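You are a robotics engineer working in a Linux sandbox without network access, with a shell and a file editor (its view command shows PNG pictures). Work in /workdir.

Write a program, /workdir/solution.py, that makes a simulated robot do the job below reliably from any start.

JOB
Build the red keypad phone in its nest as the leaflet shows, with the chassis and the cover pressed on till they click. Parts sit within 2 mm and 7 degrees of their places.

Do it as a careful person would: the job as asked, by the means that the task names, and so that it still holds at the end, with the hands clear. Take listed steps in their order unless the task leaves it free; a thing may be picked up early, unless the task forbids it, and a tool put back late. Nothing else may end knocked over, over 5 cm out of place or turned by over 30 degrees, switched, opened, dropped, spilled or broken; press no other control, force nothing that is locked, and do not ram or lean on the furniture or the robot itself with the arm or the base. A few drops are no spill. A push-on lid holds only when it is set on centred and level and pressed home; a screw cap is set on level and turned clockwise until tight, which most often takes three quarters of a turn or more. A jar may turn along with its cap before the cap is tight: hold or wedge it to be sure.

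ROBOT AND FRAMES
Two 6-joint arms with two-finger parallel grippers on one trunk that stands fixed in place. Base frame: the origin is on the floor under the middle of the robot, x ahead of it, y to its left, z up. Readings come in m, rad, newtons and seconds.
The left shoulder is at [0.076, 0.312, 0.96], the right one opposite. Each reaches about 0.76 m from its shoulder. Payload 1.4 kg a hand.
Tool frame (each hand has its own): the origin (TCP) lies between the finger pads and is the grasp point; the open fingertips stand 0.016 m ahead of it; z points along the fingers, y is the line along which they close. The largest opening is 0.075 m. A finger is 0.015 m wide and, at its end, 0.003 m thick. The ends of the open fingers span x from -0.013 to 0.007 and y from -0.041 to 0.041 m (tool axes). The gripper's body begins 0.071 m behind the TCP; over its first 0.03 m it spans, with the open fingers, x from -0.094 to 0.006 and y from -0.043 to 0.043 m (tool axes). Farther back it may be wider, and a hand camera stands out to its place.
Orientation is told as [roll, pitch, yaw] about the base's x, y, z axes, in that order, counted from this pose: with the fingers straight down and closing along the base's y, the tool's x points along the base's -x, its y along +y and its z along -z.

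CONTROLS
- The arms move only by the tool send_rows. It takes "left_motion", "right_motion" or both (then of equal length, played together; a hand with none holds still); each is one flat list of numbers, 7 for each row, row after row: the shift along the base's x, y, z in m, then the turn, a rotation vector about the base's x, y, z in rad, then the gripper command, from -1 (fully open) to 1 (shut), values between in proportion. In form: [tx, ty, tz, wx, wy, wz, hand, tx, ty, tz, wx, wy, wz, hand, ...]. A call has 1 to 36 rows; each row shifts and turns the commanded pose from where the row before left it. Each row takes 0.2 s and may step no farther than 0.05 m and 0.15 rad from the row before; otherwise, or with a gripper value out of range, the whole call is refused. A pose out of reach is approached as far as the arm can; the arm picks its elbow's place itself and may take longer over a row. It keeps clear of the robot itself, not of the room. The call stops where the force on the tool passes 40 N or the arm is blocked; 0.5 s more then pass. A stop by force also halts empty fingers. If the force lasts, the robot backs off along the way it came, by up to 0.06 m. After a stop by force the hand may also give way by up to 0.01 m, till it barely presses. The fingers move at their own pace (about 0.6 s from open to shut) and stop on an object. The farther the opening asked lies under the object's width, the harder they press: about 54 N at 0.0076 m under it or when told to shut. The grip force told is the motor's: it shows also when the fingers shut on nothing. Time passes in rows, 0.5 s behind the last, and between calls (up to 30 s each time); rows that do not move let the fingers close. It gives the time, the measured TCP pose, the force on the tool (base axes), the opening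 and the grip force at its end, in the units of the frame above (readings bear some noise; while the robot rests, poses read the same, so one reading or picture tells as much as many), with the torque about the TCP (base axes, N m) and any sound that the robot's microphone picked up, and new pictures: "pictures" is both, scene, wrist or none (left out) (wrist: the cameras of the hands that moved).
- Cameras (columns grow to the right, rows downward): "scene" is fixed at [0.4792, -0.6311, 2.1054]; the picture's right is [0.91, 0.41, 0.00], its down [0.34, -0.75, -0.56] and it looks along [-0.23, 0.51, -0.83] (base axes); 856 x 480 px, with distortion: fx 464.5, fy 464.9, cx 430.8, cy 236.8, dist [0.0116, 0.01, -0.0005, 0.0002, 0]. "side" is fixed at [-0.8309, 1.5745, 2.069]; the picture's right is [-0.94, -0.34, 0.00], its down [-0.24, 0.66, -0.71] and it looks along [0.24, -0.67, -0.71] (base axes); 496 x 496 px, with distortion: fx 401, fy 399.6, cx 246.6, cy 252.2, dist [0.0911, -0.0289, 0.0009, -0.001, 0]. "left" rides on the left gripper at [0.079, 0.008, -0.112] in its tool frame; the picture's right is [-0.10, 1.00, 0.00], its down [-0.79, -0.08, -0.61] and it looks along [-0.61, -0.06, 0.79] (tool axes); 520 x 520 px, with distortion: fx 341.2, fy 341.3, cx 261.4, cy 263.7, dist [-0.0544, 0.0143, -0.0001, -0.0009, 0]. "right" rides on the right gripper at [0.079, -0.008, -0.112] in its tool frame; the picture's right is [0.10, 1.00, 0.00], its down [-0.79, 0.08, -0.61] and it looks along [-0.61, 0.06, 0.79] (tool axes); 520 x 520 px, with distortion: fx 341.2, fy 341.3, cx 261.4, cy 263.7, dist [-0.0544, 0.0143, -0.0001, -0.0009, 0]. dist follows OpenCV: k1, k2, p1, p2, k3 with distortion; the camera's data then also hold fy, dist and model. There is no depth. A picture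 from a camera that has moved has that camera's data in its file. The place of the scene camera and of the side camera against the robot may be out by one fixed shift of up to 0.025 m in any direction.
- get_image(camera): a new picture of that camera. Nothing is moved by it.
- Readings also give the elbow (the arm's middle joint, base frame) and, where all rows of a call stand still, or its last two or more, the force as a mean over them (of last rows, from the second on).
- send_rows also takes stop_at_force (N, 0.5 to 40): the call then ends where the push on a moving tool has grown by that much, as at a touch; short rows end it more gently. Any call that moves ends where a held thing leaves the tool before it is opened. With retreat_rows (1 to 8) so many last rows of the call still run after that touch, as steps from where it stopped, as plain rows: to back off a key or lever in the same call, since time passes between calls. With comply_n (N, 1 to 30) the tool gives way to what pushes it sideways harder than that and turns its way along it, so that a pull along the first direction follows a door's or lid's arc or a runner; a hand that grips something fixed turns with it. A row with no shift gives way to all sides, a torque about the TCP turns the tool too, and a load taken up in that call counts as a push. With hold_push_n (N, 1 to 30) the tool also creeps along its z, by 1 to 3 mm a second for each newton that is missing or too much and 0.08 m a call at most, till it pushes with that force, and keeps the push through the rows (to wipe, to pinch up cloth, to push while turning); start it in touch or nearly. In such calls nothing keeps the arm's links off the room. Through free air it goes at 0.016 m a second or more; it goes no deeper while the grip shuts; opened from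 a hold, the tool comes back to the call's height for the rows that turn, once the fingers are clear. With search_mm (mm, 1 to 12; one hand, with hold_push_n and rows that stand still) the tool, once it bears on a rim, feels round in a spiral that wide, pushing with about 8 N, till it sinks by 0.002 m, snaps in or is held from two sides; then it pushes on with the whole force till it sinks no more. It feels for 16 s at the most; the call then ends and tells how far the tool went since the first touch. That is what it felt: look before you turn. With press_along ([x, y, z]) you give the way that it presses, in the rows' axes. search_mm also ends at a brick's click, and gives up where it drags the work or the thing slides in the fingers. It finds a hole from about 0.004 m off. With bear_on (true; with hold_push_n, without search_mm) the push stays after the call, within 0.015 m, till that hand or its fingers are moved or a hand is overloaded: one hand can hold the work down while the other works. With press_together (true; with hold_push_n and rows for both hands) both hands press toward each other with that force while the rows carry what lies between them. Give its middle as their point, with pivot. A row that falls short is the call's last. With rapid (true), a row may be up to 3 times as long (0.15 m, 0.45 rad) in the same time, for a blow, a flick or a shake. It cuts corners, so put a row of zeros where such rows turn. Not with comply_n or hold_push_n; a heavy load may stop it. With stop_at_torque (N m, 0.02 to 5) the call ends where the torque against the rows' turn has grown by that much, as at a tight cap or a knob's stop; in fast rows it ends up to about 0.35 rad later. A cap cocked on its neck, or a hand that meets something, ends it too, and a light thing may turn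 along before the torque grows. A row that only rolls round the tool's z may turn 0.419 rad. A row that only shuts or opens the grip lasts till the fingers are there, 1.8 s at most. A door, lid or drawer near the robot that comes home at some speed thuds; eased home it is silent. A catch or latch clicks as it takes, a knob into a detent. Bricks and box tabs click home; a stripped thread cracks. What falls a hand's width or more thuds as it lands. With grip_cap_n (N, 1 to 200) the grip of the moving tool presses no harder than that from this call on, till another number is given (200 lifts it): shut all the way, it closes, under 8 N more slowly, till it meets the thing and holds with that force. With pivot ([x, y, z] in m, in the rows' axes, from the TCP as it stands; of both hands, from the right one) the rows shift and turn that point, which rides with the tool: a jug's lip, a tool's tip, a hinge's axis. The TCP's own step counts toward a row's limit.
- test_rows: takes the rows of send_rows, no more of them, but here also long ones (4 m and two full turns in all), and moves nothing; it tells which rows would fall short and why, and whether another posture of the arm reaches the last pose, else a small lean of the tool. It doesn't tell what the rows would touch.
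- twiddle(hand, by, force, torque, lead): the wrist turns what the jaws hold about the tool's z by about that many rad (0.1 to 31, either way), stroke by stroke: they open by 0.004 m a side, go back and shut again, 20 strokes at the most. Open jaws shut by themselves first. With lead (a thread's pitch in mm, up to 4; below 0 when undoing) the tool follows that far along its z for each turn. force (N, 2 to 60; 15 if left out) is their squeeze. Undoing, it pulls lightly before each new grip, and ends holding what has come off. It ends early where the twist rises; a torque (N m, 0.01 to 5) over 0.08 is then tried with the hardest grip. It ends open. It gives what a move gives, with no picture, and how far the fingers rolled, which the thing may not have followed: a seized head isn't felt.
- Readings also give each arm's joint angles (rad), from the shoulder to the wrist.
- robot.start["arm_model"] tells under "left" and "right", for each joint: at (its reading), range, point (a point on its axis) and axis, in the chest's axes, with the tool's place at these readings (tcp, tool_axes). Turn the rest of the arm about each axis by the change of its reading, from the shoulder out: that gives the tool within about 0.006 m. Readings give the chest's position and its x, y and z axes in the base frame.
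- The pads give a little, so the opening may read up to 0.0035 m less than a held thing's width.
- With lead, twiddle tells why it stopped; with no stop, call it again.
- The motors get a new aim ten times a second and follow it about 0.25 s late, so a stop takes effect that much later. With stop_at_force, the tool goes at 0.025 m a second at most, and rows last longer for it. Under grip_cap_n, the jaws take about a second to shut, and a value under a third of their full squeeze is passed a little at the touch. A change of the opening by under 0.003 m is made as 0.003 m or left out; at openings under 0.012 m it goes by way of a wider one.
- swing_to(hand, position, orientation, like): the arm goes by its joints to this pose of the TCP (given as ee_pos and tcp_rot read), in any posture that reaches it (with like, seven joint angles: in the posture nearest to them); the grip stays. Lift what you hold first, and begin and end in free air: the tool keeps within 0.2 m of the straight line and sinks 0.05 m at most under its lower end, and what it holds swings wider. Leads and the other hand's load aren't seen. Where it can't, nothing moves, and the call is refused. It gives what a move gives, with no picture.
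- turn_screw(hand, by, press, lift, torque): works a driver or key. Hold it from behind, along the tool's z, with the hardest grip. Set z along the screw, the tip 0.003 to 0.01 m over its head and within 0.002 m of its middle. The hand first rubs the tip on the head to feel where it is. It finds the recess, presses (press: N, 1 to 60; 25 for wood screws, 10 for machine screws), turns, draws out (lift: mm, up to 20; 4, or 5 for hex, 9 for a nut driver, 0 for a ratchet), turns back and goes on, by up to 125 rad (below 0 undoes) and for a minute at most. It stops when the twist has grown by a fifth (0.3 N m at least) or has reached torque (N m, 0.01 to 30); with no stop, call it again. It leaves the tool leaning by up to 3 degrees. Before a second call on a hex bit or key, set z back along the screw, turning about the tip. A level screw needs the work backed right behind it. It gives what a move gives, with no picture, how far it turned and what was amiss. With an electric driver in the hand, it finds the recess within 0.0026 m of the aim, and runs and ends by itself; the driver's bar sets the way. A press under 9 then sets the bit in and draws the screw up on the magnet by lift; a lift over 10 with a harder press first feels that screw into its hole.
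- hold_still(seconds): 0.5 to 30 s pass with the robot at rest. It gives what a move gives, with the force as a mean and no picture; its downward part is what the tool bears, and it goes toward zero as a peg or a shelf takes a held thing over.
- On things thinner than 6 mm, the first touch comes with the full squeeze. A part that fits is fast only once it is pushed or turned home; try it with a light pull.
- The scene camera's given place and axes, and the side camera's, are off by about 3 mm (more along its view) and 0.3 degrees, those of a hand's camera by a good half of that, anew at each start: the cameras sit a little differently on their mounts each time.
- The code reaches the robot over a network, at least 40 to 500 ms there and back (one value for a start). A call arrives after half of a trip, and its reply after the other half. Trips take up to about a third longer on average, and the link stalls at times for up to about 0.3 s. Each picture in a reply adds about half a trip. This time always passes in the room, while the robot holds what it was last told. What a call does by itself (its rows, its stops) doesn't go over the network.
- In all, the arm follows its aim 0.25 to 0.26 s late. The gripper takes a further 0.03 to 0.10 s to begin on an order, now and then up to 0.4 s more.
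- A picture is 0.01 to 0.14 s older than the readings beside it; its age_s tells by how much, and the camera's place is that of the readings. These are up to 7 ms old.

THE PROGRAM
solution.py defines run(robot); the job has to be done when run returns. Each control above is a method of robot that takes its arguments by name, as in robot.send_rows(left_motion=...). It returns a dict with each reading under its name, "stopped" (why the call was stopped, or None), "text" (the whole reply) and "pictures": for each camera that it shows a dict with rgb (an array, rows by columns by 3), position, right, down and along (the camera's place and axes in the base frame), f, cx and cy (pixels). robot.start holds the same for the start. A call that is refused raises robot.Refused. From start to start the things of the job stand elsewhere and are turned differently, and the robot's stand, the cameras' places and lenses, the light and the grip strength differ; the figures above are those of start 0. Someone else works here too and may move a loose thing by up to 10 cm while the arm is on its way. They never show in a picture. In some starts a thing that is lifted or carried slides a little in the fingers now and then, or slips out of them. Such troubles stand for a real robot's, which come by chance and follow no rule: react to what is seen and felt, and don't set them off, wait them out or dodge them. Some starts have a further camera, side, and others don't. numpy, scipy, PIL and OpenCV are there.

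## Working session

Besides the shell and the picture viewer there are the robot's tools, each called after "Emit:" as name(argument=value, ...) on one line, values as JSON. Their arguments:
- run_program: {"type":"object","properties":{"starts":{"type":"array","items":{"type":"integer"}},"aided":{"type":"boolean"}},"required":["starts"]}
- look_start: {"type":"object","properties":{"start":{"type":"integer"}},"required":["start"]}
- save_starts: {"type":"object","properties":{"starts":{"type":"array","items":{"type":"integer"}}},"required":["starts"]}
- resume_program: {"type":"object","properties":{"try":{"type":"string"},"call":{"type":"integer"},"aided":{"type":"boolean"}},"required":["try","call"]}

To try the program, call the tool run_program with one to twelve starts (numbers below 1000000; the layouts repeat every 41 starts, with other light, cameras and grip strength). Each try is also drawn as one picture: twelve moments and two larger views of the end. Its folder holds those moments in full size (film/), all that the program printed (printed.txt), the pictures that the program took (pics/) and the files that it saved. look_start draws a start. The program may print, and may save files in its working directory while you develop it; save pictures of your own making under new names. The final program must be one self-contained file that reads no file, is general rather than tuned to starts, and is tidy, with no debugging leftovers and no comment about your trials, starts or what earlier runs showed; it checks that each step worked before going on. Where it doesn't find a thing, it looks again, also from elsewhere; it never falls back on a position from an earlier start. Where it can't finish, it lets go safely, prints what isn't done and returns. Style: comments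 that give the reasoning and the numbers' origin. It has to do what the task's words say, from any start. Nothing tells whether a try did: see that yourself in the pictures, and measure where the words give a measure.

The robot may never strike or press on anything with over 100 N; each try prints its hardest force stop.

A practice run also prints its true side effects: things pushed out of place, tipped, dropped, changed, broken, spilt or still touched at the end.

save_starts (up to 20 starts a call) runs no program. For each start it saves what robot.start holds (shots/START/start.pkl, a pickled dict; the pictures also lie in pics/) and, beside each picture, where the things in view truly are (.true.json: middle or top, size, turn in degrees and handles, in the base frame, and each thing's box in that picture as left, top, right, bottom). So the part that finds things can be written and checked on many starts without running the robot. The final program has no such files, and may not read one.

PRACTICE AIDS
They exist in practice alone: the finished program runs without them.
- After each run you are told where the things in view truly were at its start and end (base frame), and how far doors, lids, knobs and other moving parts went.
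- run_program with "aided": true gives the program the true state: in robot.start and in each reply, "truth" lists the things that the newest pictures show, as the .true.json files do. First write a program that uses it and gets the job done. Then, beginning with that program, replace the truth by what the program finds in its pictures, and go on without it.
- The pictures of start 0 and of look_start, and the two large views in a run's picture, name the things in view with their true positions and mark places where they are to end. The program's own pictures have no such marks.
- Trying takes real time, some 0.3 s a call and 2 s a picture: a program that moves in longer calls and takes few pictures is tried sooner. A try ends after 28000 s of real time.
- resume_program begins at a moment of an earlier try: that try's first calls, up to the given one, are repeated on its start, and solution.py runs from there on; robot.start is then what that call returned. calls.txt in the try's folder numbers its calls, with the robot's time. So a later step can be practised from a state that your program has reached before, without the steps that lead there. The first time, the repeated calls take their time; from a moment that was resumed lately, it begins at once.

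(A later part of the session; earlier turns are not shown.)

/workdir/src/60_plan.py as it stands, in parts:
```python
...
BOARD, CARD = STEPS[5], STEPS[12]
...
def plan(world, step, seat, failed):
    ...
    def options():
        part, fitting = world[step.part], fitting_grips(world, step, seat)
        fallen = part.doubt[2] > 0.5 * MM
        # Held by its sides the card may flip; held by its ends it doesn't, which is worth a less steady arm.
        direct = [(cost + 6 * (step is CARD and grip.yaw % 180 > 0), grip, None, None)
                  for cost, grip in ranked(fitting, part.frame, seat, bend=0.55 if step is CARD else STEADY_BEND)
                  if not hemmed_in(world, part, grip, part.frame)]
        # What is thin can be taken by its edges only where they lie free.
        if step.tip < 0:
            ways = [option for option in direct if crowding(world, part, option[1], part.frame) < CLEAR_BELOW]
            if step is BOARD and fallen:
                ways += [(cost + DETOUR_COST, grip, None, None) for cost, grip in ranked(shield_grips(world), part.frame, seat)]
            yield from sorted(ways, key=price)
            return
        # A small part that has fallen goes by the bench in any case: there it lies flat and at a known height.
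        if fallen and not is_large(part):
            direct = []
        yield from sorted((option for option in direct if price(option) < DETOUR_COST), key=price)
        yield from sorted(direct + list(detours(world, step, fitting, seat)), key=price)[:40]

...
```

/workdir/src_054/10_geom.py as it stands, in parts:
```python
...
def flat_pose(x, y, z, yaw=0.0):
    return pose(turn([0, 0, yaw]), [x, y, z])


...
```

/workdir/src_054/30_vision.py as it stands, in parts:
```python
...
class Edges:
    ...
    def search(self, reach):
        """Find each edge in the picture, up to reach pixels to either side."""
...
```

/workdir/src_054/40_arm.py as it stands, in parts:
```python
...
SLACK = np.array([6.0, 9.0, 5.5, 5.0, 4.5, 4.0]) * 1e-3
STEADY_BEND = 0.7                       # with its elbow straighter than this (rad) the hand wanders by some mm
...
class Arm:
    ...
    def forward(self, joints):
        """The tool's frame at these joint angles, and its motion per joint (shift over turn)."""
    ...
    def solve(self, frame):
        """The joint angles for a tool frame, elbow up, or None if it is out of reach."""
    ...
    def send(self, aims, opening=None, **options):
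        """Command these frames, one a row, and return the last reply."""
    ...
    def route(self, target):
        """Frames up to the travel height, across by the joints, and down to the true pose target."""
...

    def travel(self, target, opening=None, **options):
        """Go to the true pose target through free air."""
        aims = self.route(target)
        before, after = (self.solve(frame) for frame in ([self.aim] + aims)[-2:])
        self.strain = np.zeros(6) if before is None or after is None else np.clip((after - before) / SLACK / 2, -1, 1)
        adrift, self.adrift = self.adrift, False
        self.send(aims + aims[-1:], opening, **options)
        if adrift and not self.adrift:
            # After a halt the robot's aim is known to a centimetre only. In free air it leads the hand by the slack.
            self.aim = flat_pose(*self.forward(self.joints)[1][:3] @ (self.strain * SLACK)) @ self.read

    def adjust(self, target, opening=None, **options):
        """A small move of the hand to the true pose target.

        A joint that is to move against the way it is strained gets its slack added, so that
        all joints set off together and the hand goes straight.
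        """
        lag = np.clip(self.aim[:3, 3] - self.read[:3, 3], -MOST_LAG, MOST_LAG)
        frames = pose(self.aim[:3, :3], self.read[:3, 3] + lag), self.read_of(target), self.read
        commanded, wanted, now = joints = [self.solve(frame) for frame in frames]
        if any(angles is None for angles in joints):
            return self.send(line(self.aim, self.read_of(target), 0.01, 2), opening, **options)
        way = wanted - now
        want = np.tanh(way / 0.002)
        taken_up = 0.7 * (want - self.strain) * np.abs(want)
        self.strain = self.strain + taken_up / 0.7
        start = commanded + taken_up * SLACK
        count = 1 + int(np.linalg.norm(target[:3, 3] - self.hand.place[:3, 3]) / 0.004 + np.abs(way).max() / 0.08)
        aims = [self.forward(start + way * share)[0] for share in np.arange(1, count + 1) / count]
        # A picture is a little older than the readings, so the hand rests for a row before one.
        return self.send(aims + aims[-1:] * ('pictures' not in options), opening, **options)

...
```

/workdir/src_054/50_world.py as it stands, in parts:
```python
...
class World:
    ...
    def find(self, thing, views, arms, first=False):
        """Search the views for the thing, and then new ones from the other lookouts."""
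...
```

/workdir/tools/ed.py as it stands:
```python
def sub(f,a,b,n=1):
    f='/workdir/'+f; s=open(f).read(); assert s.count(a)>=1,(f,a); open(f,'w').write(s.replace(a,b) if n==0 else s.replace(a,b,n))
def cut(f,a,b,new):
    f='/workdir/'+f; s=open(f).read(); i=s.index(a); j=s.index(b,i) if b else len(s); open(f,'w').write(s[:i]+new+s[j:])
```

View /workdir/view/p.png

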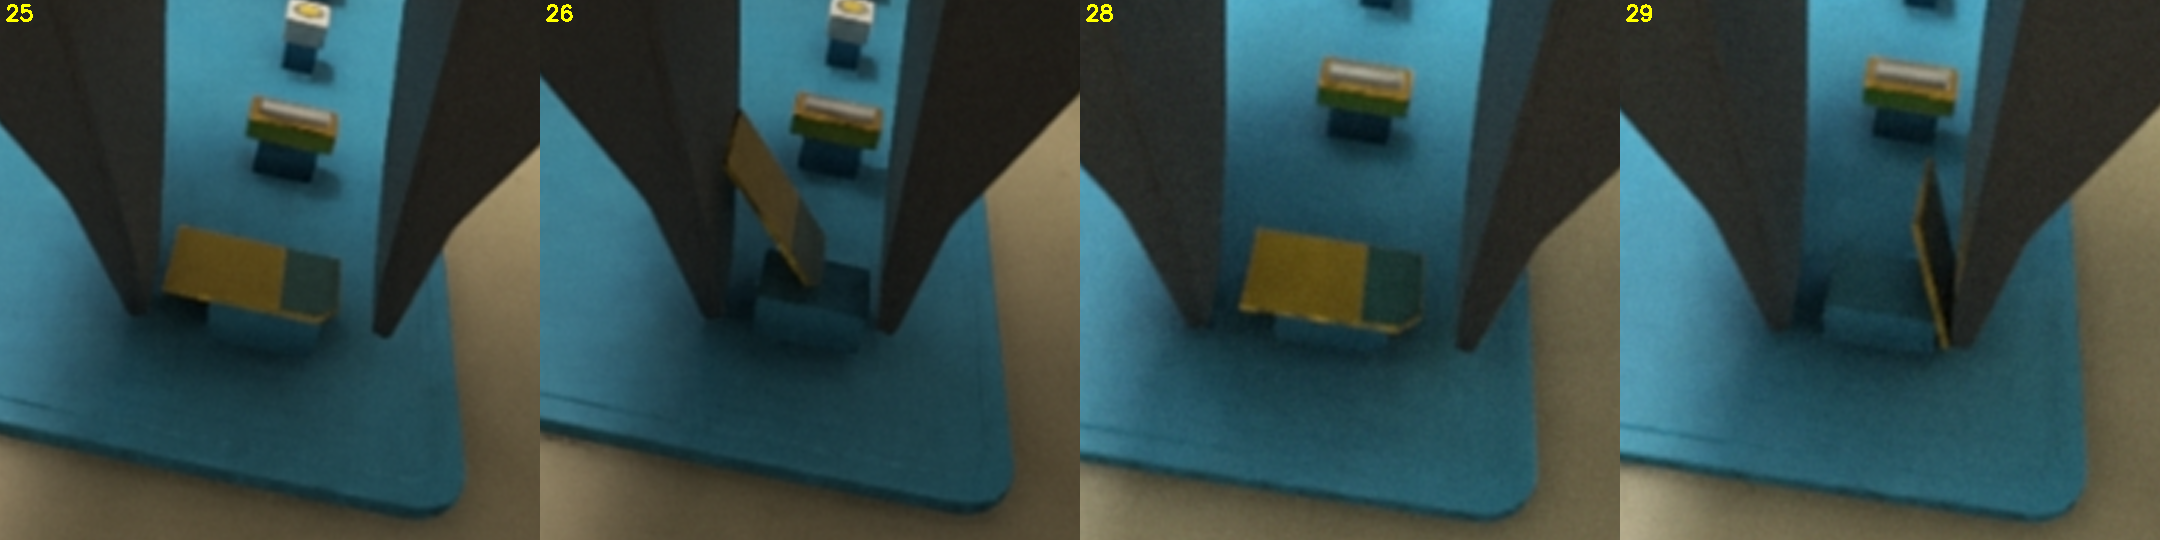

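```bash
cd /workdir && python - <<'E'
import glob,re
low=[]
for f in sorted(glob.glob('runs/04[89]*/log.txt')+glob.glob('runs/05[034]*/log.txt')):
    L=open(f).read().split('\n'); st=''
    for i,l in enumerate(L):
        if '=== step' in l: st=l.split('step ')[1]
        m=re.search(r' held .*opening (\S+) (\S+)',l)
        if m and -2.2<float(m[1])<0.8 and float(m[2])<7: print(f.split('/')[1],st,m[1],m[2],l[l.find('T['):],'|',L[i+1][L[i+1].find(']')+1:][:30])
E
cat > /tmp/e.py <<'E'
from ed import *
f='src/60_plan.py'
sub(f,"# Held by its sides the card may flip; held by its ends it doesn't, which is worth a less steady arm.",
      "# The card flips far more easily between its sides than between its ends, which are worth a straighter elbow.")
sub(f,"bend=0.55 if step is CARD","bend=0.62 if step is CARD")
f='src/40_arm.py'
cut(f,"    def travel(self, target, opening=None, **options):","    def adjust(",'''    def travel(self, target, opening=None, **options):
        """Go to the true pose target through free air."""
        # With the elbow nearly straight, the joints' friction may read as a force that stops the arm; so it gets a second go.
        for _ in range(2):
            aims = self.route(target)
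            before, after = (self.solve(frame) for frame in ([self.aim] + aims)[-2:])
            self.strain = np.zeros(6) if before is None or after is None else np.clip((after - before) / SLACK / 2, -1, 1)
            adrift, self.adrift = self.adrift, False
            stopped = self.send(aims + aims[-1:], opening, **options)['stopped']
            if adrift and not self.adrift:
                # After a halt the robot's aim is known to a centimetre only. In free air it leads the hand by the slack.
                self.aim = flat_pose(*self.forward(self.joints)[1][:3] @ (self.strain * SLACK)) @ self.read
            if not stopped or self.joints[2] > STEADY_BEND:
                return

''')
E
PYTHONPATH=tools:$PYTHONPATH python /tmp/e.py; cat final.sh; cat src/00_head.py; python tools/names.py <(cat src/*.py) 2>&1 | tail -30
```

```text
050_start154 12 test card -1.45 1.60 T[425 95 19 y-90 t0] |  pick  [ 1.2 -5.3  3.4] (0.9 5
054_start162 12 test card -1.30 0.00 T[626 -264 7 y83 t111] |  pick  [ 2.9  0.3 -2.4] (0.39 
#!/bin/bash
# builds the final solution.py: sources without the logging lines
cd /workdir
cat src/00_head.py src/[1-9]*.py | grep -v -E '^\s*(note|record)\(' > solution.py
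python -c "import ast;ast.parse(open('solution.py').read())" && ! grep -n -E '\b(truth|CONFIG|record)\b|[^._]note\(' solution.py | grep -v 'def note'
"""Build the red keypad phone in its nest.

The arms are soft and their readings are millimetres and degrees out, while the parts have some
0.6 mm of play. So all places come from the hands' cameras: the edges of block models of the parts
are fitted to each picture, which tells where the hand is against the mat or the nest, how the part
lies in the fingers, and afterwards whether it lies flat in its seat.
"""
undefined note in make_out
undefined record in make_out
undefined record in fix
undefined note in pick
undefined truth in pick
undefined note in look
undefined note in swing
undefined truth in swing
undefined note in set_down
undefined truth in set_down
undefined note in insert
undefined truth in insert
undefined note in look
undefined truth in look
undefined note in drop_in
undefined truth in drop_in
undefined note in is_seated
undefined truth in is_seated
undefined note in touch
undefined note in nudge
undefined truth in nudge
undefined note in press
undefined truth in press
undefined note in fit_part
undefined note in recover
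undefined truth in recover
undefined note in check_under
unused globals ['GOLD', 'run']
unused methods []
long lines 7 >120: 39
```

```bash
cd /workdir && cat src/90_run.py && cat final.sh && wc -l src/*.py
```

```text
def run(robot):
    job, to_do = Job(robot), list(STEPS)
    try:
        job.world.survey()
        while to_do:
            job.assemble(to_do[0])
            del to_do[0]
        print('The phone is built; the chassis and the cover have clicked home.')
    except (Trouble, robot.Refused) as reason:
        print(f'Not finished, as {reason}. Not fitted: {", ".join(step.part for step in to_do)}.')
    if job.doubtful:
        print(f'Not seen to lie flat: {", ".join(sorted(job.doubtful))}.')
    with suppress(robot.Refused):
        job.withdraw()
#!/bin/bash
# builds the final solution.py: sources without the logging lines
cd /workdir
cat src/00_head.py src/[1-9]*.py | grep -v -E '^\s*(note|record)\(' > solution.py
python -c "import ast;ast.parse(open('solution.py').read())" && ! grep -n -E '\b(truth|CONFIG|record)\b|[^._]note\(' solution.py | grep -v 'def note'
     7 src/00_head.py
    64 src/10_geom.py
    87 src/20_shapes.py
    51 src/25_models.py
   327 src/30_vision.py
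   151 src/35_find.py
   328 src/40_arm.py
   271 src/50_world.py
   258 src/60_plan.py
   501 src/70_job.py
    16 src/90_run.py
  2061 total
```

```bash
cd /workdir && cat src/70_job.py
```

```text
# ----------------------------------------------------------------- the job

SEATED = (0.3, 0.3, 0, 0, 0, 0.4)       # a part has some play in its seat, and so has the phone in the nest
JUST_LEFT = (1, 1, 1.5, 2, 2, 2)        # in its seat or aslant on a wall
HELD = (0.25, 0.2, 1, 2, 3, 2)          # along and across the jaws: a part slides down in them, or pivots between them
SIDES = ((1, 0), (-1, 0), (0, 1), (0, -1))
PECKS = 6
FAVOUR = 0.05                           # the share of its edges by which two fits of one part differ by chance
CLICK_TRAVEL = 0.7                      # mm that the chassis and the cover sink as they click
CLICK_PUSH = 34                         # N: push fits take up to 30 N, and the robot stops itself at 40


def in_jaws(grip, sizes):
    """The sizes of three shifts and three turns, changed between the jaws' axes and those of the held part."""
    return np.array(sizes)[[1, 0, 2, 4, 3, 5]] if grip.yaw % 180 else np.array(sizes)


class Job:
    """Picking, placing and pressing, each checked by the hand's camera."""

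    def __init__(self, robot):
        self.world, self.doubtful = World(robot), set()
        self.arm, self.grip = self.world.arms['right'], None

    def seat_of(self, step):
        return self.world[step.host].frame @ flat_pose(*np.array(step.seat) * MM)

    def miss_of(self, step):
        """The part's place against its seat: shifts in mm and turns in degrees."""
        return step_between(self.seat_of(step), self.world[step.part].frame) / UNITS

    def pick(self, step, grip, exact):
        """Take the part; if exact, only at the grip's height."""
        world, arm, part = self.world, grip.arm, self.world[step.part]
        root = part.chain()[-1]

        def look():
            edges = world.look(arm, root, part)
            share, alike = edges.agreement(part)[0], resemblance(edges.view, world.known, part)
            note('pick ', arm.miss(part.frame @ grip.hold), edges.agreement(part), alike)
            # Fingers close beside a small part hide most of its edges, but not its colour.
            if alike < (0.25 if share > 0.3 else 0.6):
                raise Lost(part)

        world.make_way(arm)
        world.attend(arm, root)
        opening = min(grip.width + 0.012, FULL_OPENING)
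        arm.travel(raised(part.frame @ grip.hold, 0.025), opening)
        look()
        if not arm.clears_body(part.frame @ grip.hold):
            raise Trouble(f'the {part.name} lies too near the robot')
        arm.adjust(raised(part.frame @ grip.hold, part.shape.high[0, 2] + (2 - min(step.tip, 0)) * MM))
        look()
        thin, narrow = step.tip < 0, min(grip.width + 7 * MM, FULL_OPENING - 3.3 * MM)
        centred = inverse(grip.hold)[1, 3]
        for attempt in range(6 if exact else 4):
            if exact:
                arm.reach(part.frame @ grip.hold, (2, 1.2, 2))
                for least in (5, 2, 2):
                    arm.settle(part.frame @ grip.hold, narrow, (1.2, 1.0, 0.7), least)
                    look()
                    if (np.abs(arm.miss(part.frame @ grip.hold)) < (2.2, 2, 1.3)).all():
                        break
                if (np.abs(arm.miss(part.frame @ grip.hold)) > 4).any():
                    break
            else:
                # Where the ground is near, the fingertips simply go down till they meet it.
                for _ in range(3):
                    arm.reach(raised(part.frame @ grip.hold, -(FETCH_TIP + 0.7 + attempt) * MM), (1.2, 1.4, 0.5), 6)
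                    arm.relax()
                    look()
                    if np.abs(arm.miss(part.frame @ grip.hold)[:2]).max() < 2.2:
                        break
            # The jaws press with some 5 N for each mm that they are told to shut under a part's width. Told no more
            # than is needed, they can't flip a part or sweep it away if they get a poor hold.
            height, lying, unsure = arm.hand.place[2, 3], part.place, part.doubt / UNITS
            arm.fingers(grip.width - (step.squeeze / 5 + (0.2 if thin else 1)) * MM, 6, grip_cap_n=step.squeeze)
            # The jaws centre the part and lift it a little, the more if the hand has risen as they shut.
            # A thin part often jumps up with one edge as they touch.
            rise, held = max(0, arm.hand.place[2, 3] - height) / MM, inverse(arm.hand.place) @ part.frame
            held[1, 3] = centred
            doubt = in_jaws(grip, (0.5, 1.5, 0.7 + rise / 2, 8, 1, 1) if thin else (0.4, 1, 0.7 + rise / 2, 1, 1, 2))
            # Where its height was not known, neither was its place along the line of sight.
            if unsure[2] > 0.5 and not thin:
                doubt = np.maximum(doubt, unsure)
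            part.lay(raised(arm.hand.place @ held, (0.3 + rise / 2) * MM), doubt, part.host)
            edges = world.look(arm, root, part)
            held = inverse(arm.hand.place) @ part.frame
            off = step_between(inverse(grip.hold), held) / UNITS
            slant = abs(in_jaws(grip, step_between(lying, part.place))[3]) * grip.width / MM if thin else 0
            note('held ', off, 'slant', slant, edges.agreement(part), 'opening', (arm.opening - grip.width) / MM, arm.reply[arm.side + '_grip_force'], truth(part))
            level = -grip.leeway[0] < off[2] - slant / 2 < grip.leeway[1] + 0.1 * attempt
            # At these forces the pads give by less than 2 mm.
            if -2.2 * MM < arm.opening - grip.width < 0.8 * MM and slant < 2.2 + 0.5 * attempt and (level or not exact):
                held[1, 3] = centred
                part.put(held, in_jaws(grip, HELD), arm.hand)
                arm.load, arm.load_width = part, arm.opening
                return
            arm.fingers(narrow if exact else opening, 3)
            part.put(lying, np.maximum(unsure, (1, 1, 0.1, 0.1, 0.1, 3)), part.host)
            look()
        raise Trouble(f'the fingers get no hold on the {part.name}')

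    def swing(self, part):
        """Push a part round with the shut fingertips, if it lies too near or too far for the fingers to close across it."""
        world, root = self.world, part.chain()[-1]
        for arm in world.arms.values():
            world.make_way(arm)
        self.arm, way, after = plan_swing(world, part)
        arm, planned = self.arm, inverse(part.frame)
        note('swing', arm.side, way[0][:3, 3] / MM, way[-1][:3, 3] / MM, turn_of(way[0][:3, :3] @ DOWN) / DEG, after[:2, 3] / MM, yaw_of(after) / DEG, truth(part))
        world.attend(arm, root)
        arm.travel(raised(way[-1], 0.03), 0)
        # So near the trunk the robot's base may hide the part, whose place is known from the last search.
        with suppress(Lost):
            world.look(arm, root, part)
        shift = part.frame @ planned
        arm.reach(raised(shift @ way[0], 0.012), (2, 2, 2), 4)
        for frame in way[:2]:
            arm.reach(shift @ frame, (2.5, 2.5, 1.5), 3)
        for frame in way[2:]:
            # Bearing down would pin the part to the ground, so the hand gives way upward.
            arm.adjust(raised(shift @ frame, max(0, (arm.read - arm.aim)[2, 3] - 3 * MM)), pictures='none')
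            note('  at ', arm.miss(shift @ frame), (arm.aim - arm.read)[:3, 3] / MM)
        arm.adjust(raised(shift @ way[-3], 0.03), pictures='none')
        part.lay(shift @ after, FALLEN, part.host)
        world.refind(arm, part)
        note('swung', part.frame[:3, 3] / MM, yaw_of(part.frame) / DEG, truth(part))

    def let_go(self, arm, place, doubt, host):
        """Open the fingers a little and rise clear of the part."""
        part, arm.load = arm.load, None
        part.lay(place, doubt, host)
        arm.fingers(arm.load_width + 0.0055, 3, pictures='none')
        arm.rise(0.018, pictures='none')

    def set_down(self, arm, stage):
        """Leave the held part on the bench by the nest, for another grip."""
        world, part, nest = self.world, arm.load, self.world['nest']
        world.attend(arm, nest)
        arm.travel(raised(stage, 0.018) @ inverse(part.place))
        # The hand may hide the nest here; it can do without, as the bench is found by touch.
        with suppress(Lost):
            world.look(arm, nest, part)
        for depth in np.arange(3, 16, 3) * MM:
            arm.adjust(raised(stage, -depth) @ inverse(part.place), pictures='none')
            note('stage', step_between(stage, part.frame) / UNITS, truth(part))
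            if part.frame[2, 3] > BENCH_Z - depth + 2.5 * MM:
                break
        arm.relax()
        self.let_go(arm, flat_pose(*part.frame[:2, 3], BENCH_Z, yaw_of(part.frame)), (2, 2, 0.3, 0.3, 0.3, 5), nest)
        arm.fingers(min(arm.opening + 0.02, FULL_OPENING), 2)
        if is_large(part):
            world.set_apart(part, part.frame)
        else:
            world.look(arm, nest, part)
            note('staged', step_between(part.expected, part.place) / UNITS, truth(part))
            part.put(part.place, (1.5, 1.5, 0.1, 0.1, 0.1, 3), nest)

    def insert(self, step, arm):
        """Lower the held part into its seat and let go; True if it was seen to sink in.

        The soft arm comes down up to 1 mm off its aim, and a pocket has 0.6 mm of play.
        So a part that stays on the wall is lifted, looked at and lowered anew.
        """
        world, part, nest = self.world, arm.load, self.world['nest']

        # The chassis clears the corners of the board by 0.3 mm only, so it comes down nearly true to that.
        shift = 0.7 * self.miss_of(BOARD) * UNITS * [1, 1, 0, 0, 0, 1] * (step.part == 'chassis')

        def goal(height):
            return raised(nudged(self.seat_of(step), shift), height * MM) @ inverse(part.place)

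        def look():
            world.look(arm, nest, part)
            note('insert', self.miss_of(step), 'slid', step_between(part.expected, part.place) / UNITS, truth(part))
            return self.miss_of(step) - shift / UNITS

        world.attend(arm, nest)
        arm.travel(goal(18))
        look()
        arm.reach(goal(11), (1.5, 1.5, 3), 3)
        # Beside a small part the fingertips come to stand on the pocket's wall; pictures tell heights to 0.9 mm.
        standing = 0 if is_large(part) else step.wall - arm.fingertips(inverse(part.place))[:, 2].min() / MM
        deep = np.clip(standing + 0.9, 1.2, step.wall - 0.6)
        for peck in range(PECKS):
            for _ in range(3):
                arm.reach(goal(step.wall + 2.5 - min(step.tip, 0)), (0.7, 0.7, 1.2), 20)
                if np.abs(look()[:2]).max() < 1.4:
                    break
            arm.lower(goal(0), deep)
            if step.part == 'chassis':
                arm.stir(goal(0))
            miss = look()
            note('down ', self.miss_of(step), truth(part))
            aside = np.abs(miss[:2]).max() + abs(miss[5]) * DEG * part.shape.size.max() / 4 / MM
            # Nothing stops the cover from sinking a little off its place, where it wouldn't click.
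            sank = miss[2] < deep and aside < (1.1 + 0.15 * peck if step.part == 'battery cover' else 1.8)
            # If it twice rests high yet true to its seat, it is the fingers that keep it up.
            if sank or (peck and aside < 0.3 + 0.15 * peck and miss[2] < step.wall + 2):
                break
        arm.relax()
        self.let_go(arm, raised(part.frame, -miss[2] * MM), JUST_LEFT, world[step.host])
        return sank

    def drop_in(self, step, arm):
        """Hold the card just over its holder and let it fall the last 4 mm: the fingers don't fit in."""
        world, part, nest = self.world, arm.load, self.world['nest']

        def goal(clearance):
            hand = self.seat_of(step) @ inverse(part.place)
            return raised(hand, self.seat_of(step)[2, 3] + (step.wall + clearance) * MM - arm.fingertips(hand)[:, 2].min())

        world.attend(arm, nest)
        arm.travel(goal(14))
        world.look(arm, nest, part)
        arm.reach(goal(3), (1, 1, 1), 2)
        # The holder leaves 0.5 mm of play, and the hand comes to rest that near in one step of ten.
        for within in np.linspace(0.3, 0.8, 14):
            world.look(arm, nest, part)
            miss = self.miss_of(step)
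            note('hover', miss, arm.miss(goal(1.6)), 'slid', step_between(part.expected, part.place) / UNITS, truth(part))
            if np.abs(miss[:2]).max() < within + 0.05 and abs(miss[5]) < 3 * within and arm.miss(goal(1.6))[2] < 2:
                break
            arm.reach(goal(1.6), (within, within, 1.5), 80)
        self.let_go(arm, raised(part.frame, -miss[2] * MM), JUST_LEFT, world[step.host])

    def side_views(self, step, part):
        """Two views of a seat, a third of a turn apart: one alone can't tell a raised part from a shifted one."""
        world, views = self.world, []
        # The fingertips pass 10 mm over the part, even if it lies on a wall.
        spot = raised(self.seat_of(step), max(0.02, SHAPES[step.part].size[2] + (step.wall + 10) * MM))
        # A change of hands takes time, so it has to save more than 10 degrees of lean.
        arm = self.arm = min(world.arms.values(), key=lambda arm: outlooks(arm, spot)[0] + 15 * (arm is not self.arm))
        world.make_way(arm)
        world.attend(arm, world['nest'])
        frames = outlooks(arm, spot)[1]
        for frame in sorted(frames, key=lambda frame: abs(wrapped(yaw_of(frame) - yaw_of(arm.read)))):
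            arm.travel(frame, FULL_OPENING)
            views.append(world.look(arm, world['nest'], part).view.pin(world[step.host]))
        return views

    def is_seated(self, step, views, favour):
        """Tell whether the part lies flat in its seat, or aslant on a wall; a slant has to fit better by the favour."""
        world, part, seat = self.world, self.world[step.part], flat_pose(*np.array(step.seat) * MM)
        size, wall = part.shape.size[:2], step.wall * MM
        ways = [seat] + [nudged(seat, np.r_[1.3 * MM * np.array(side), wall / 2, np.arcsin(wall / size[::-1] * [side[1], -side[0]]), 0])
                         for side in SIDES]
        # The errors of models and fits grow with a part's size; a small part's rim is true to 0.3 mm.
        trials, slack = [], np.interp(size.max(), [0.02, 0.12], [0.3, 0.8])
        for number, way in enumerate(ways):
            part.put(way, (1, 1, 0.1 + 0.4 * slack, *(slack * MM / size[::-1] / DEG), 3), world[step.host])
            slide_to_fit(views, world.known, part)
            found = fit_views(views, world.known, [part], (3.01, 2.5, 2), [part], 0.6)
            trials.append((np.mean([edges.agreement(part, 0.6)[0] for edges in found] or 0) + favour * (number == 0), part.place))
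        share, place = max(trials, key=lambda trial: trial[0])
        part.put(place, (1.5, 1.5, 0.7, 3, 3, 4), part.host)
        miss, alike = self.miss_of(step), max(resemblance(view, world.known, part) for view in views)
        # How high its highest corner is, less the 0.3 degrees that a fit's tilt may be out.
        lift = miss[2] + np.maximum(np.abs(miss[[4, 3]]) - 0.3, 0) * DEG @ size / 2 / MM
        note('rest ', miss, 'lift', lift, np.array([trial[0] for trial in trials]) * 10, alike, truth(part))
        if share < 0.3 or alike < 0.25:
            raise Lost(part)
        if lift > 0.55 * step.wall or np.abs(miss[:2]).max() > 1.6 or abs(miss[5]) > 6:
            return False
        part.put(seat @ flat_pose(*miss[:2] * MM, 0, miss[5] * DEG), SEATED, part.host)
        return True

    def touch(self, arm, axes, point):
        """Shut the fingers and set their tips lightly on a point."""
        nest = self.world['nest']
        spot = inverse(nest.frame) @ pose(axes, point - fingertip(axes))
        arm.travel(raised(nest.frame @ spot, 0.014), pictures='none')
        arm.fingers(0, 6, grip_cap_n=20)
        with suppress(Lost):
            self.world.look(arm, nest)
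        arm.reach(raised(nest.frame @ spot, 0.003), (1.2, 1.2, 1.5))
        arm.adjust(raised(nest.frame @ spot, -0.002), pictures='none')
        note('touch', arm.miss(nest.frame @ spot))

    def nudge(self, step, side):
        """Push a part that lies aslant on a wall off it; side (x, y) tells which. False if out of reach.

        A fingertip on its top would slide sooner than the part, and an upright finger would stop
        at the wall. Leaning, the fingers' flat ends make a ramp that reaches over the wall.
        """
        world, part, nest = self.world, self.world[step.part], self.world['nest']
        half, heading = np.abs(side) @ part.shape.size[:2] / 2, np.arctan2(-side[1], -side[0])
        # The ramp's foot goes 2 mm lower than the raised edge, so the ramp meets it 5.5 mm ahead.
        level = part.shape.high[0, 2] + (step.wall - 2) * MM
        start = half + (max(0, self.miss_of(step)[:2] @ side) + 8) * MM

        def ramp(axes, distance, height=0.0):
            return self.seat_of(step) @ pose(axes, [*np.multiply(side, distance), level + height] - fingertip(axes))

        # Toward the robot that lean is often out of reach; there the slanting backs of the shut fingers serve.
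        wide, ways = np.clip(np.abs(side[::-1]) @ part.shape.size[:2] - 0.005, 0, 0.03), []
        for other, (yaw, lean) in product(world.arms.values(), ((0, 20), (180, -20), (25, -25), (-25, -25), (40, -25), (-40, -25))):
            axes = tool_axes(heading + yaw * DEG, lean * DEG)
            room = min(0.15, *(other.room(ramp(axes, *at), 0.4) for at in ((start, 0.045), (0, 0))))
            if room > 0.03:
                ways.append((room + 0.05 * (other is self.arm) - abs(np.sin(yaw * DEG)) / 2, other, axes, wide * (lean != -25)))
        if not ways:
            return False
        _, arm, axes, opening = max(ways, key=lambda way: way[0])
        self.arm = arm
        world.make_way(arm)
        world.attend(arm, nest)
        arm.travel(ramp(axes, start, 0.016), opening)
        world.look(arm, nest)
        arm.reach(ramp(axes, start, 0.004), (1.5, 1.5, 1.5))
        arm.fingers(None, 1)
        world.look(arm, nest)
        arm.reach(ramp(axes, start), (1.2, 0.9, 0.7), 20)
        note('ramp', np.array(side), arm.side, arm.miss(ramp(axes, start)), truth(part))
        for _ in range(12):
            arm.creep(ramp(axes, half - 0.002))
            note('  at ', step_between(ramp(axes, half), arm.hand.place)[3:] / DEG, arm.miss(ramp(axes, half)), np.array(arm.reply[arm.side + '_force']))
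            if abs(arm.miss(ramp(axes, half - 0.002))[0]) < 3:
                break
        arm.relax()
        arm.adjust(ramp(axes, start, 0.005), pictures='none')
        arm.rise(0.018, pictures='none')
        return True

    def press(self, step):
        """Press a part with the shut fingertips, harder and harder; True if it clicks and stays down."""
        world, part = self.world, self.world[step.part]
        self.choose_grip(step, self.seat_of(step))
        arm = self.arm
        world.attend(arm, world['nest'])
        arm.sounds.clear()
        # First over the card holder, which is nearest to the middle, then toward each end.
        for along in (-2.7, -30, 30):
            self.touch(arm, (part.frame @ self.grip.hold)[:3, :3], apply(part.frame, [along * MM, 0, part.shape.size[2]]))
            start, push = arm.aim, 0
            while not arm.sounds and push < CLICK_PUSH and start[2, 3] - arm.aim[2, 3] < 0.14:
                # The arm gives about 2 mm for each newton, so these steps come up to the push from below.
                deeper = raised(arm.aim, -np.clip((CLICK_PUSH + 1 - push) * 1.5 * MM, 0.004, 0.016))
                reply = arm.send(line(arm.aim, deeper, 0.008) + [deeper] * 2, pictures='none')
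                push = np.inf if reply['stopped'] else reply[arm.side + '_force'][2]
                note('push ', push, (start - arm.aim)[2, 3] / MM)
            arm.send(line(arm.aim, raised(start, 0.025), 0.02), pictures='none')
            arm.strain = np.zeros(6)
            if arm.sounds:
                break
        arm.fingers(FULL_OPENING, 3, pictures='none')
        note('pressed', arm.sounds, truth(part))
        # Over a part that stands proud it may click, but pops off again once the push is gone.
        if not arm.sounds or 'pop' in arm.sounds:
            return False
        part.put(flat_pose(0, 0, (step.seat[2] - CLICK_TRAVEL) * MM), SEATED, part.host)
        return True

    def see_home(self, step, sank):
        """Check a part that has been let go at its seat, and nudge it in if need be; True if it lies there."""
        part, tried = self.world[step.part], []
        # A thin part is hard to take out again, so it is nudged for longer; what sits over the phone is set on anew.
        nudges = 0 if step.part in CLICKING else 2 if step.tip > 0 else 6
        for done in range(nudges + 1):
            # A part that was seen to sink in most likely lies flat, and all the more one that has been nudged.
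            if self.is_seated(step, self.side_views(step, part), FAVOUR * ((1 if sank else 0.4) + done * (step.tip > 0))):
                return True
            # It is on the wall that it is shifted toward and that it rises toward.
            miss = self.miss_of(step)
            toward = miss[:2] + np.array([-miss[4], miss[3]]) * DEG * part.shape.size[:2] / (step.wall * MM)
            for side in sorted(SIDES, key=lambda side: 0.5 * tried.count(side) - toward @ side) * (done < nudges):
                tried.append(side)
                if self.nudge(step, side):
                    break
        # If it hasn't stirred for pushes from all sides, more likely the pictures err than that it is caught.
        if step.tip < 0 and np.abs(miss[:2]).max() < 2.5:
            self.doubtful.add(step.part)
            part.put(flat_pose(*np.array(step.seat) * MM), SEATED, part.host)
            return True
        return False

    def choose_grip(self, step, place):
        """Settle on the best grip for the part at this place on the phone."""
        self.grip = next((grip for grip in fitting_grips(self.world, step, place) if allowed(self.world, grip, place)), self.grip)
        self.arm = self.grip.arm
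        self.world.make_way(self.arm)

    def is_home(self, step):
        """Whether a part that lies about at its seat is in it, or can be nudged in."""
        miss = self.miss_of(step)
        return np.abs(miss[:2]).max() < 4 and abs(miss[5]) < 15 and self.see_home(step, sank=False)

    def fit_part(self, step, failed):
        """One try at bringing a part from where it lies into its seat; True if it lies there afterwards."""
        part, (grip, stage) = self.world[step.part], plan(self.world, step, self.seat_of(step), failed)
        if grip is None and not is_large(part):
            raise Trouble(f'no grip takes the {part.name} where it lies')
        if grip is None:
            self.swing(part)
            return False
        self.arm, self.grip = grip.arm, grip
        note('grip', *name_of(grip), 'direct' if stage is None else 'staged')
        failed.append(name_of(grip))
        # Fingers that go down too far beside a part on a riser or on the phone would take that along.
        free = crowding(self.world, part, grip, part.frame) < CLEAR_BELOW
        self.pick(step, grip, exact=free or (stage is None and step.tip > 0))
        failed.clear()
        if stage is not None:
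            self.set_down(grip.arm, stage)
            return False
        return self.see_home(step, sank=(self.drop_in if step is CARD else self.insert)(step, grip.arm))

    def unload(self, arm):
        if arm.load:
            places = sorted(stages(self.world, arm.load), key=lambda stage: awkwardness(self.grip, stage))
            self.set_down(arm, next((stage for stage in places if allowed(self.world, self.grip, stage)), places[0]))

    def take_off(self, step):
        """Bring a part from the phone to the bench, unless it has fallen there already."""
        if np.abs(self.miss_of(step)[:2]).max() < 45:
            self.choose_grip(step, self.world[step.part].frame)
            self.pick(step, self.grip, exact=True)
            self.unload(self.arm)
        return True

    def recover(self, step, trouble):
        """Get the hand clear and empty, and find again what was lost."""
        world, arm = self.world, self.arm
        note('TROUBLE', trouble, truth(world[step.part]))
        self.unload(arm)
        arm.rise(0.02, pictures='none')
        if isinstance(trouble, Lost) and trouble.thing.name in KITS:
            world.find(trouble.thing, [], [arm])
        if isinstance(trouble, Lost) and trouble.thing is world[step.part]:
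            world.refind(arm, trouble.thing)

    def persist(self, step, action):
        """Repeat an action till it succeeds, whatever happens to the part; it is told if the part's place is news."""
        trouble = None
        for attempt in range(10):
            try:
                if trouble:
                    self.recover(step, trouble)
                news, trouble = attempt == 0 or isinstance(trouble, Lost), None
                if action(news):
                    return
            except Trouble as new_trouble:
                if trouble and not isinstance(new_trouble, Lost):
                    raise
                trouble = new_trouble
        raise trouble or Trouble(f'the {step.part} does not go into its seat')

    def seat(self, step):
        """Get a part into its seat from wherever it lies. One that has slipped over it may well have fallen in."""
        failed = []
        self.persist(step, lambda news: news and self.is_home(step) or self.fit_part(step, failed))

    def dismount(self, step):
        """Take a part off the phone again, so that those under it can be looked at afresh."""
        part = self.world[step.part]
        part.put(part.place, JUST_LEFT, part.host)
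        self.persist(step, lambda news: self.take_off(step))
        self.doubtful -= {under.part for under in COVERED[step.part]}

    def check_under(self, step):
        """Look once more at the parts that this one will cover, and see to any that doesn't lie flat."""
        suspects = [under for under in COVERED[step.part] if under.part not in self.doubtful]
        with suppress(Lost):
            views = self.side_views(step, None)
            for under in list(suspects):
                with suppress(Lost):
                    if self.is_seated(under, views, FAVOUR):
                        suspects.remove(under)
        for under in suspects:
            note('suspect', under.part)
            self.world[under.part].put(flat_pose(*np.array(under.seat) * MM), JUST_LEFT, self.world[under.host])
            self.seat(under)

    def assemble(self, step):
        """Do one step of the leaflet. What won't stay pressed on comes off again, and the parts under it are seen to."""
        for tries_left in reversed(range(4)):
            if step.part in COVERED:
                self.check_under(step)
            self.seat(step)
            if step.part not in CLICKING or self.press(step):
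                return
            if tries_left:
                self.dismount(step)
            # The board hides four parts, and one that is out of its pocket lifts it by too little to show.
            if step.part == 'chassis' and tries_left == 2:
                self.dismount(BOARD)
                self.assemble(BOARD)
        raise Trouble(f'the {step.part} does not click home')

    def withdraw(self):
        """Leave nothing in the fingers, and take both hands away from the work."""
        world = self.world
        for arm in world.arms.values():
            with suppress(Trouble):
                self.unload(arm)
        for arm in world.arms.values():
            with suppress(Trouble):
                world.make_way(arm)
```

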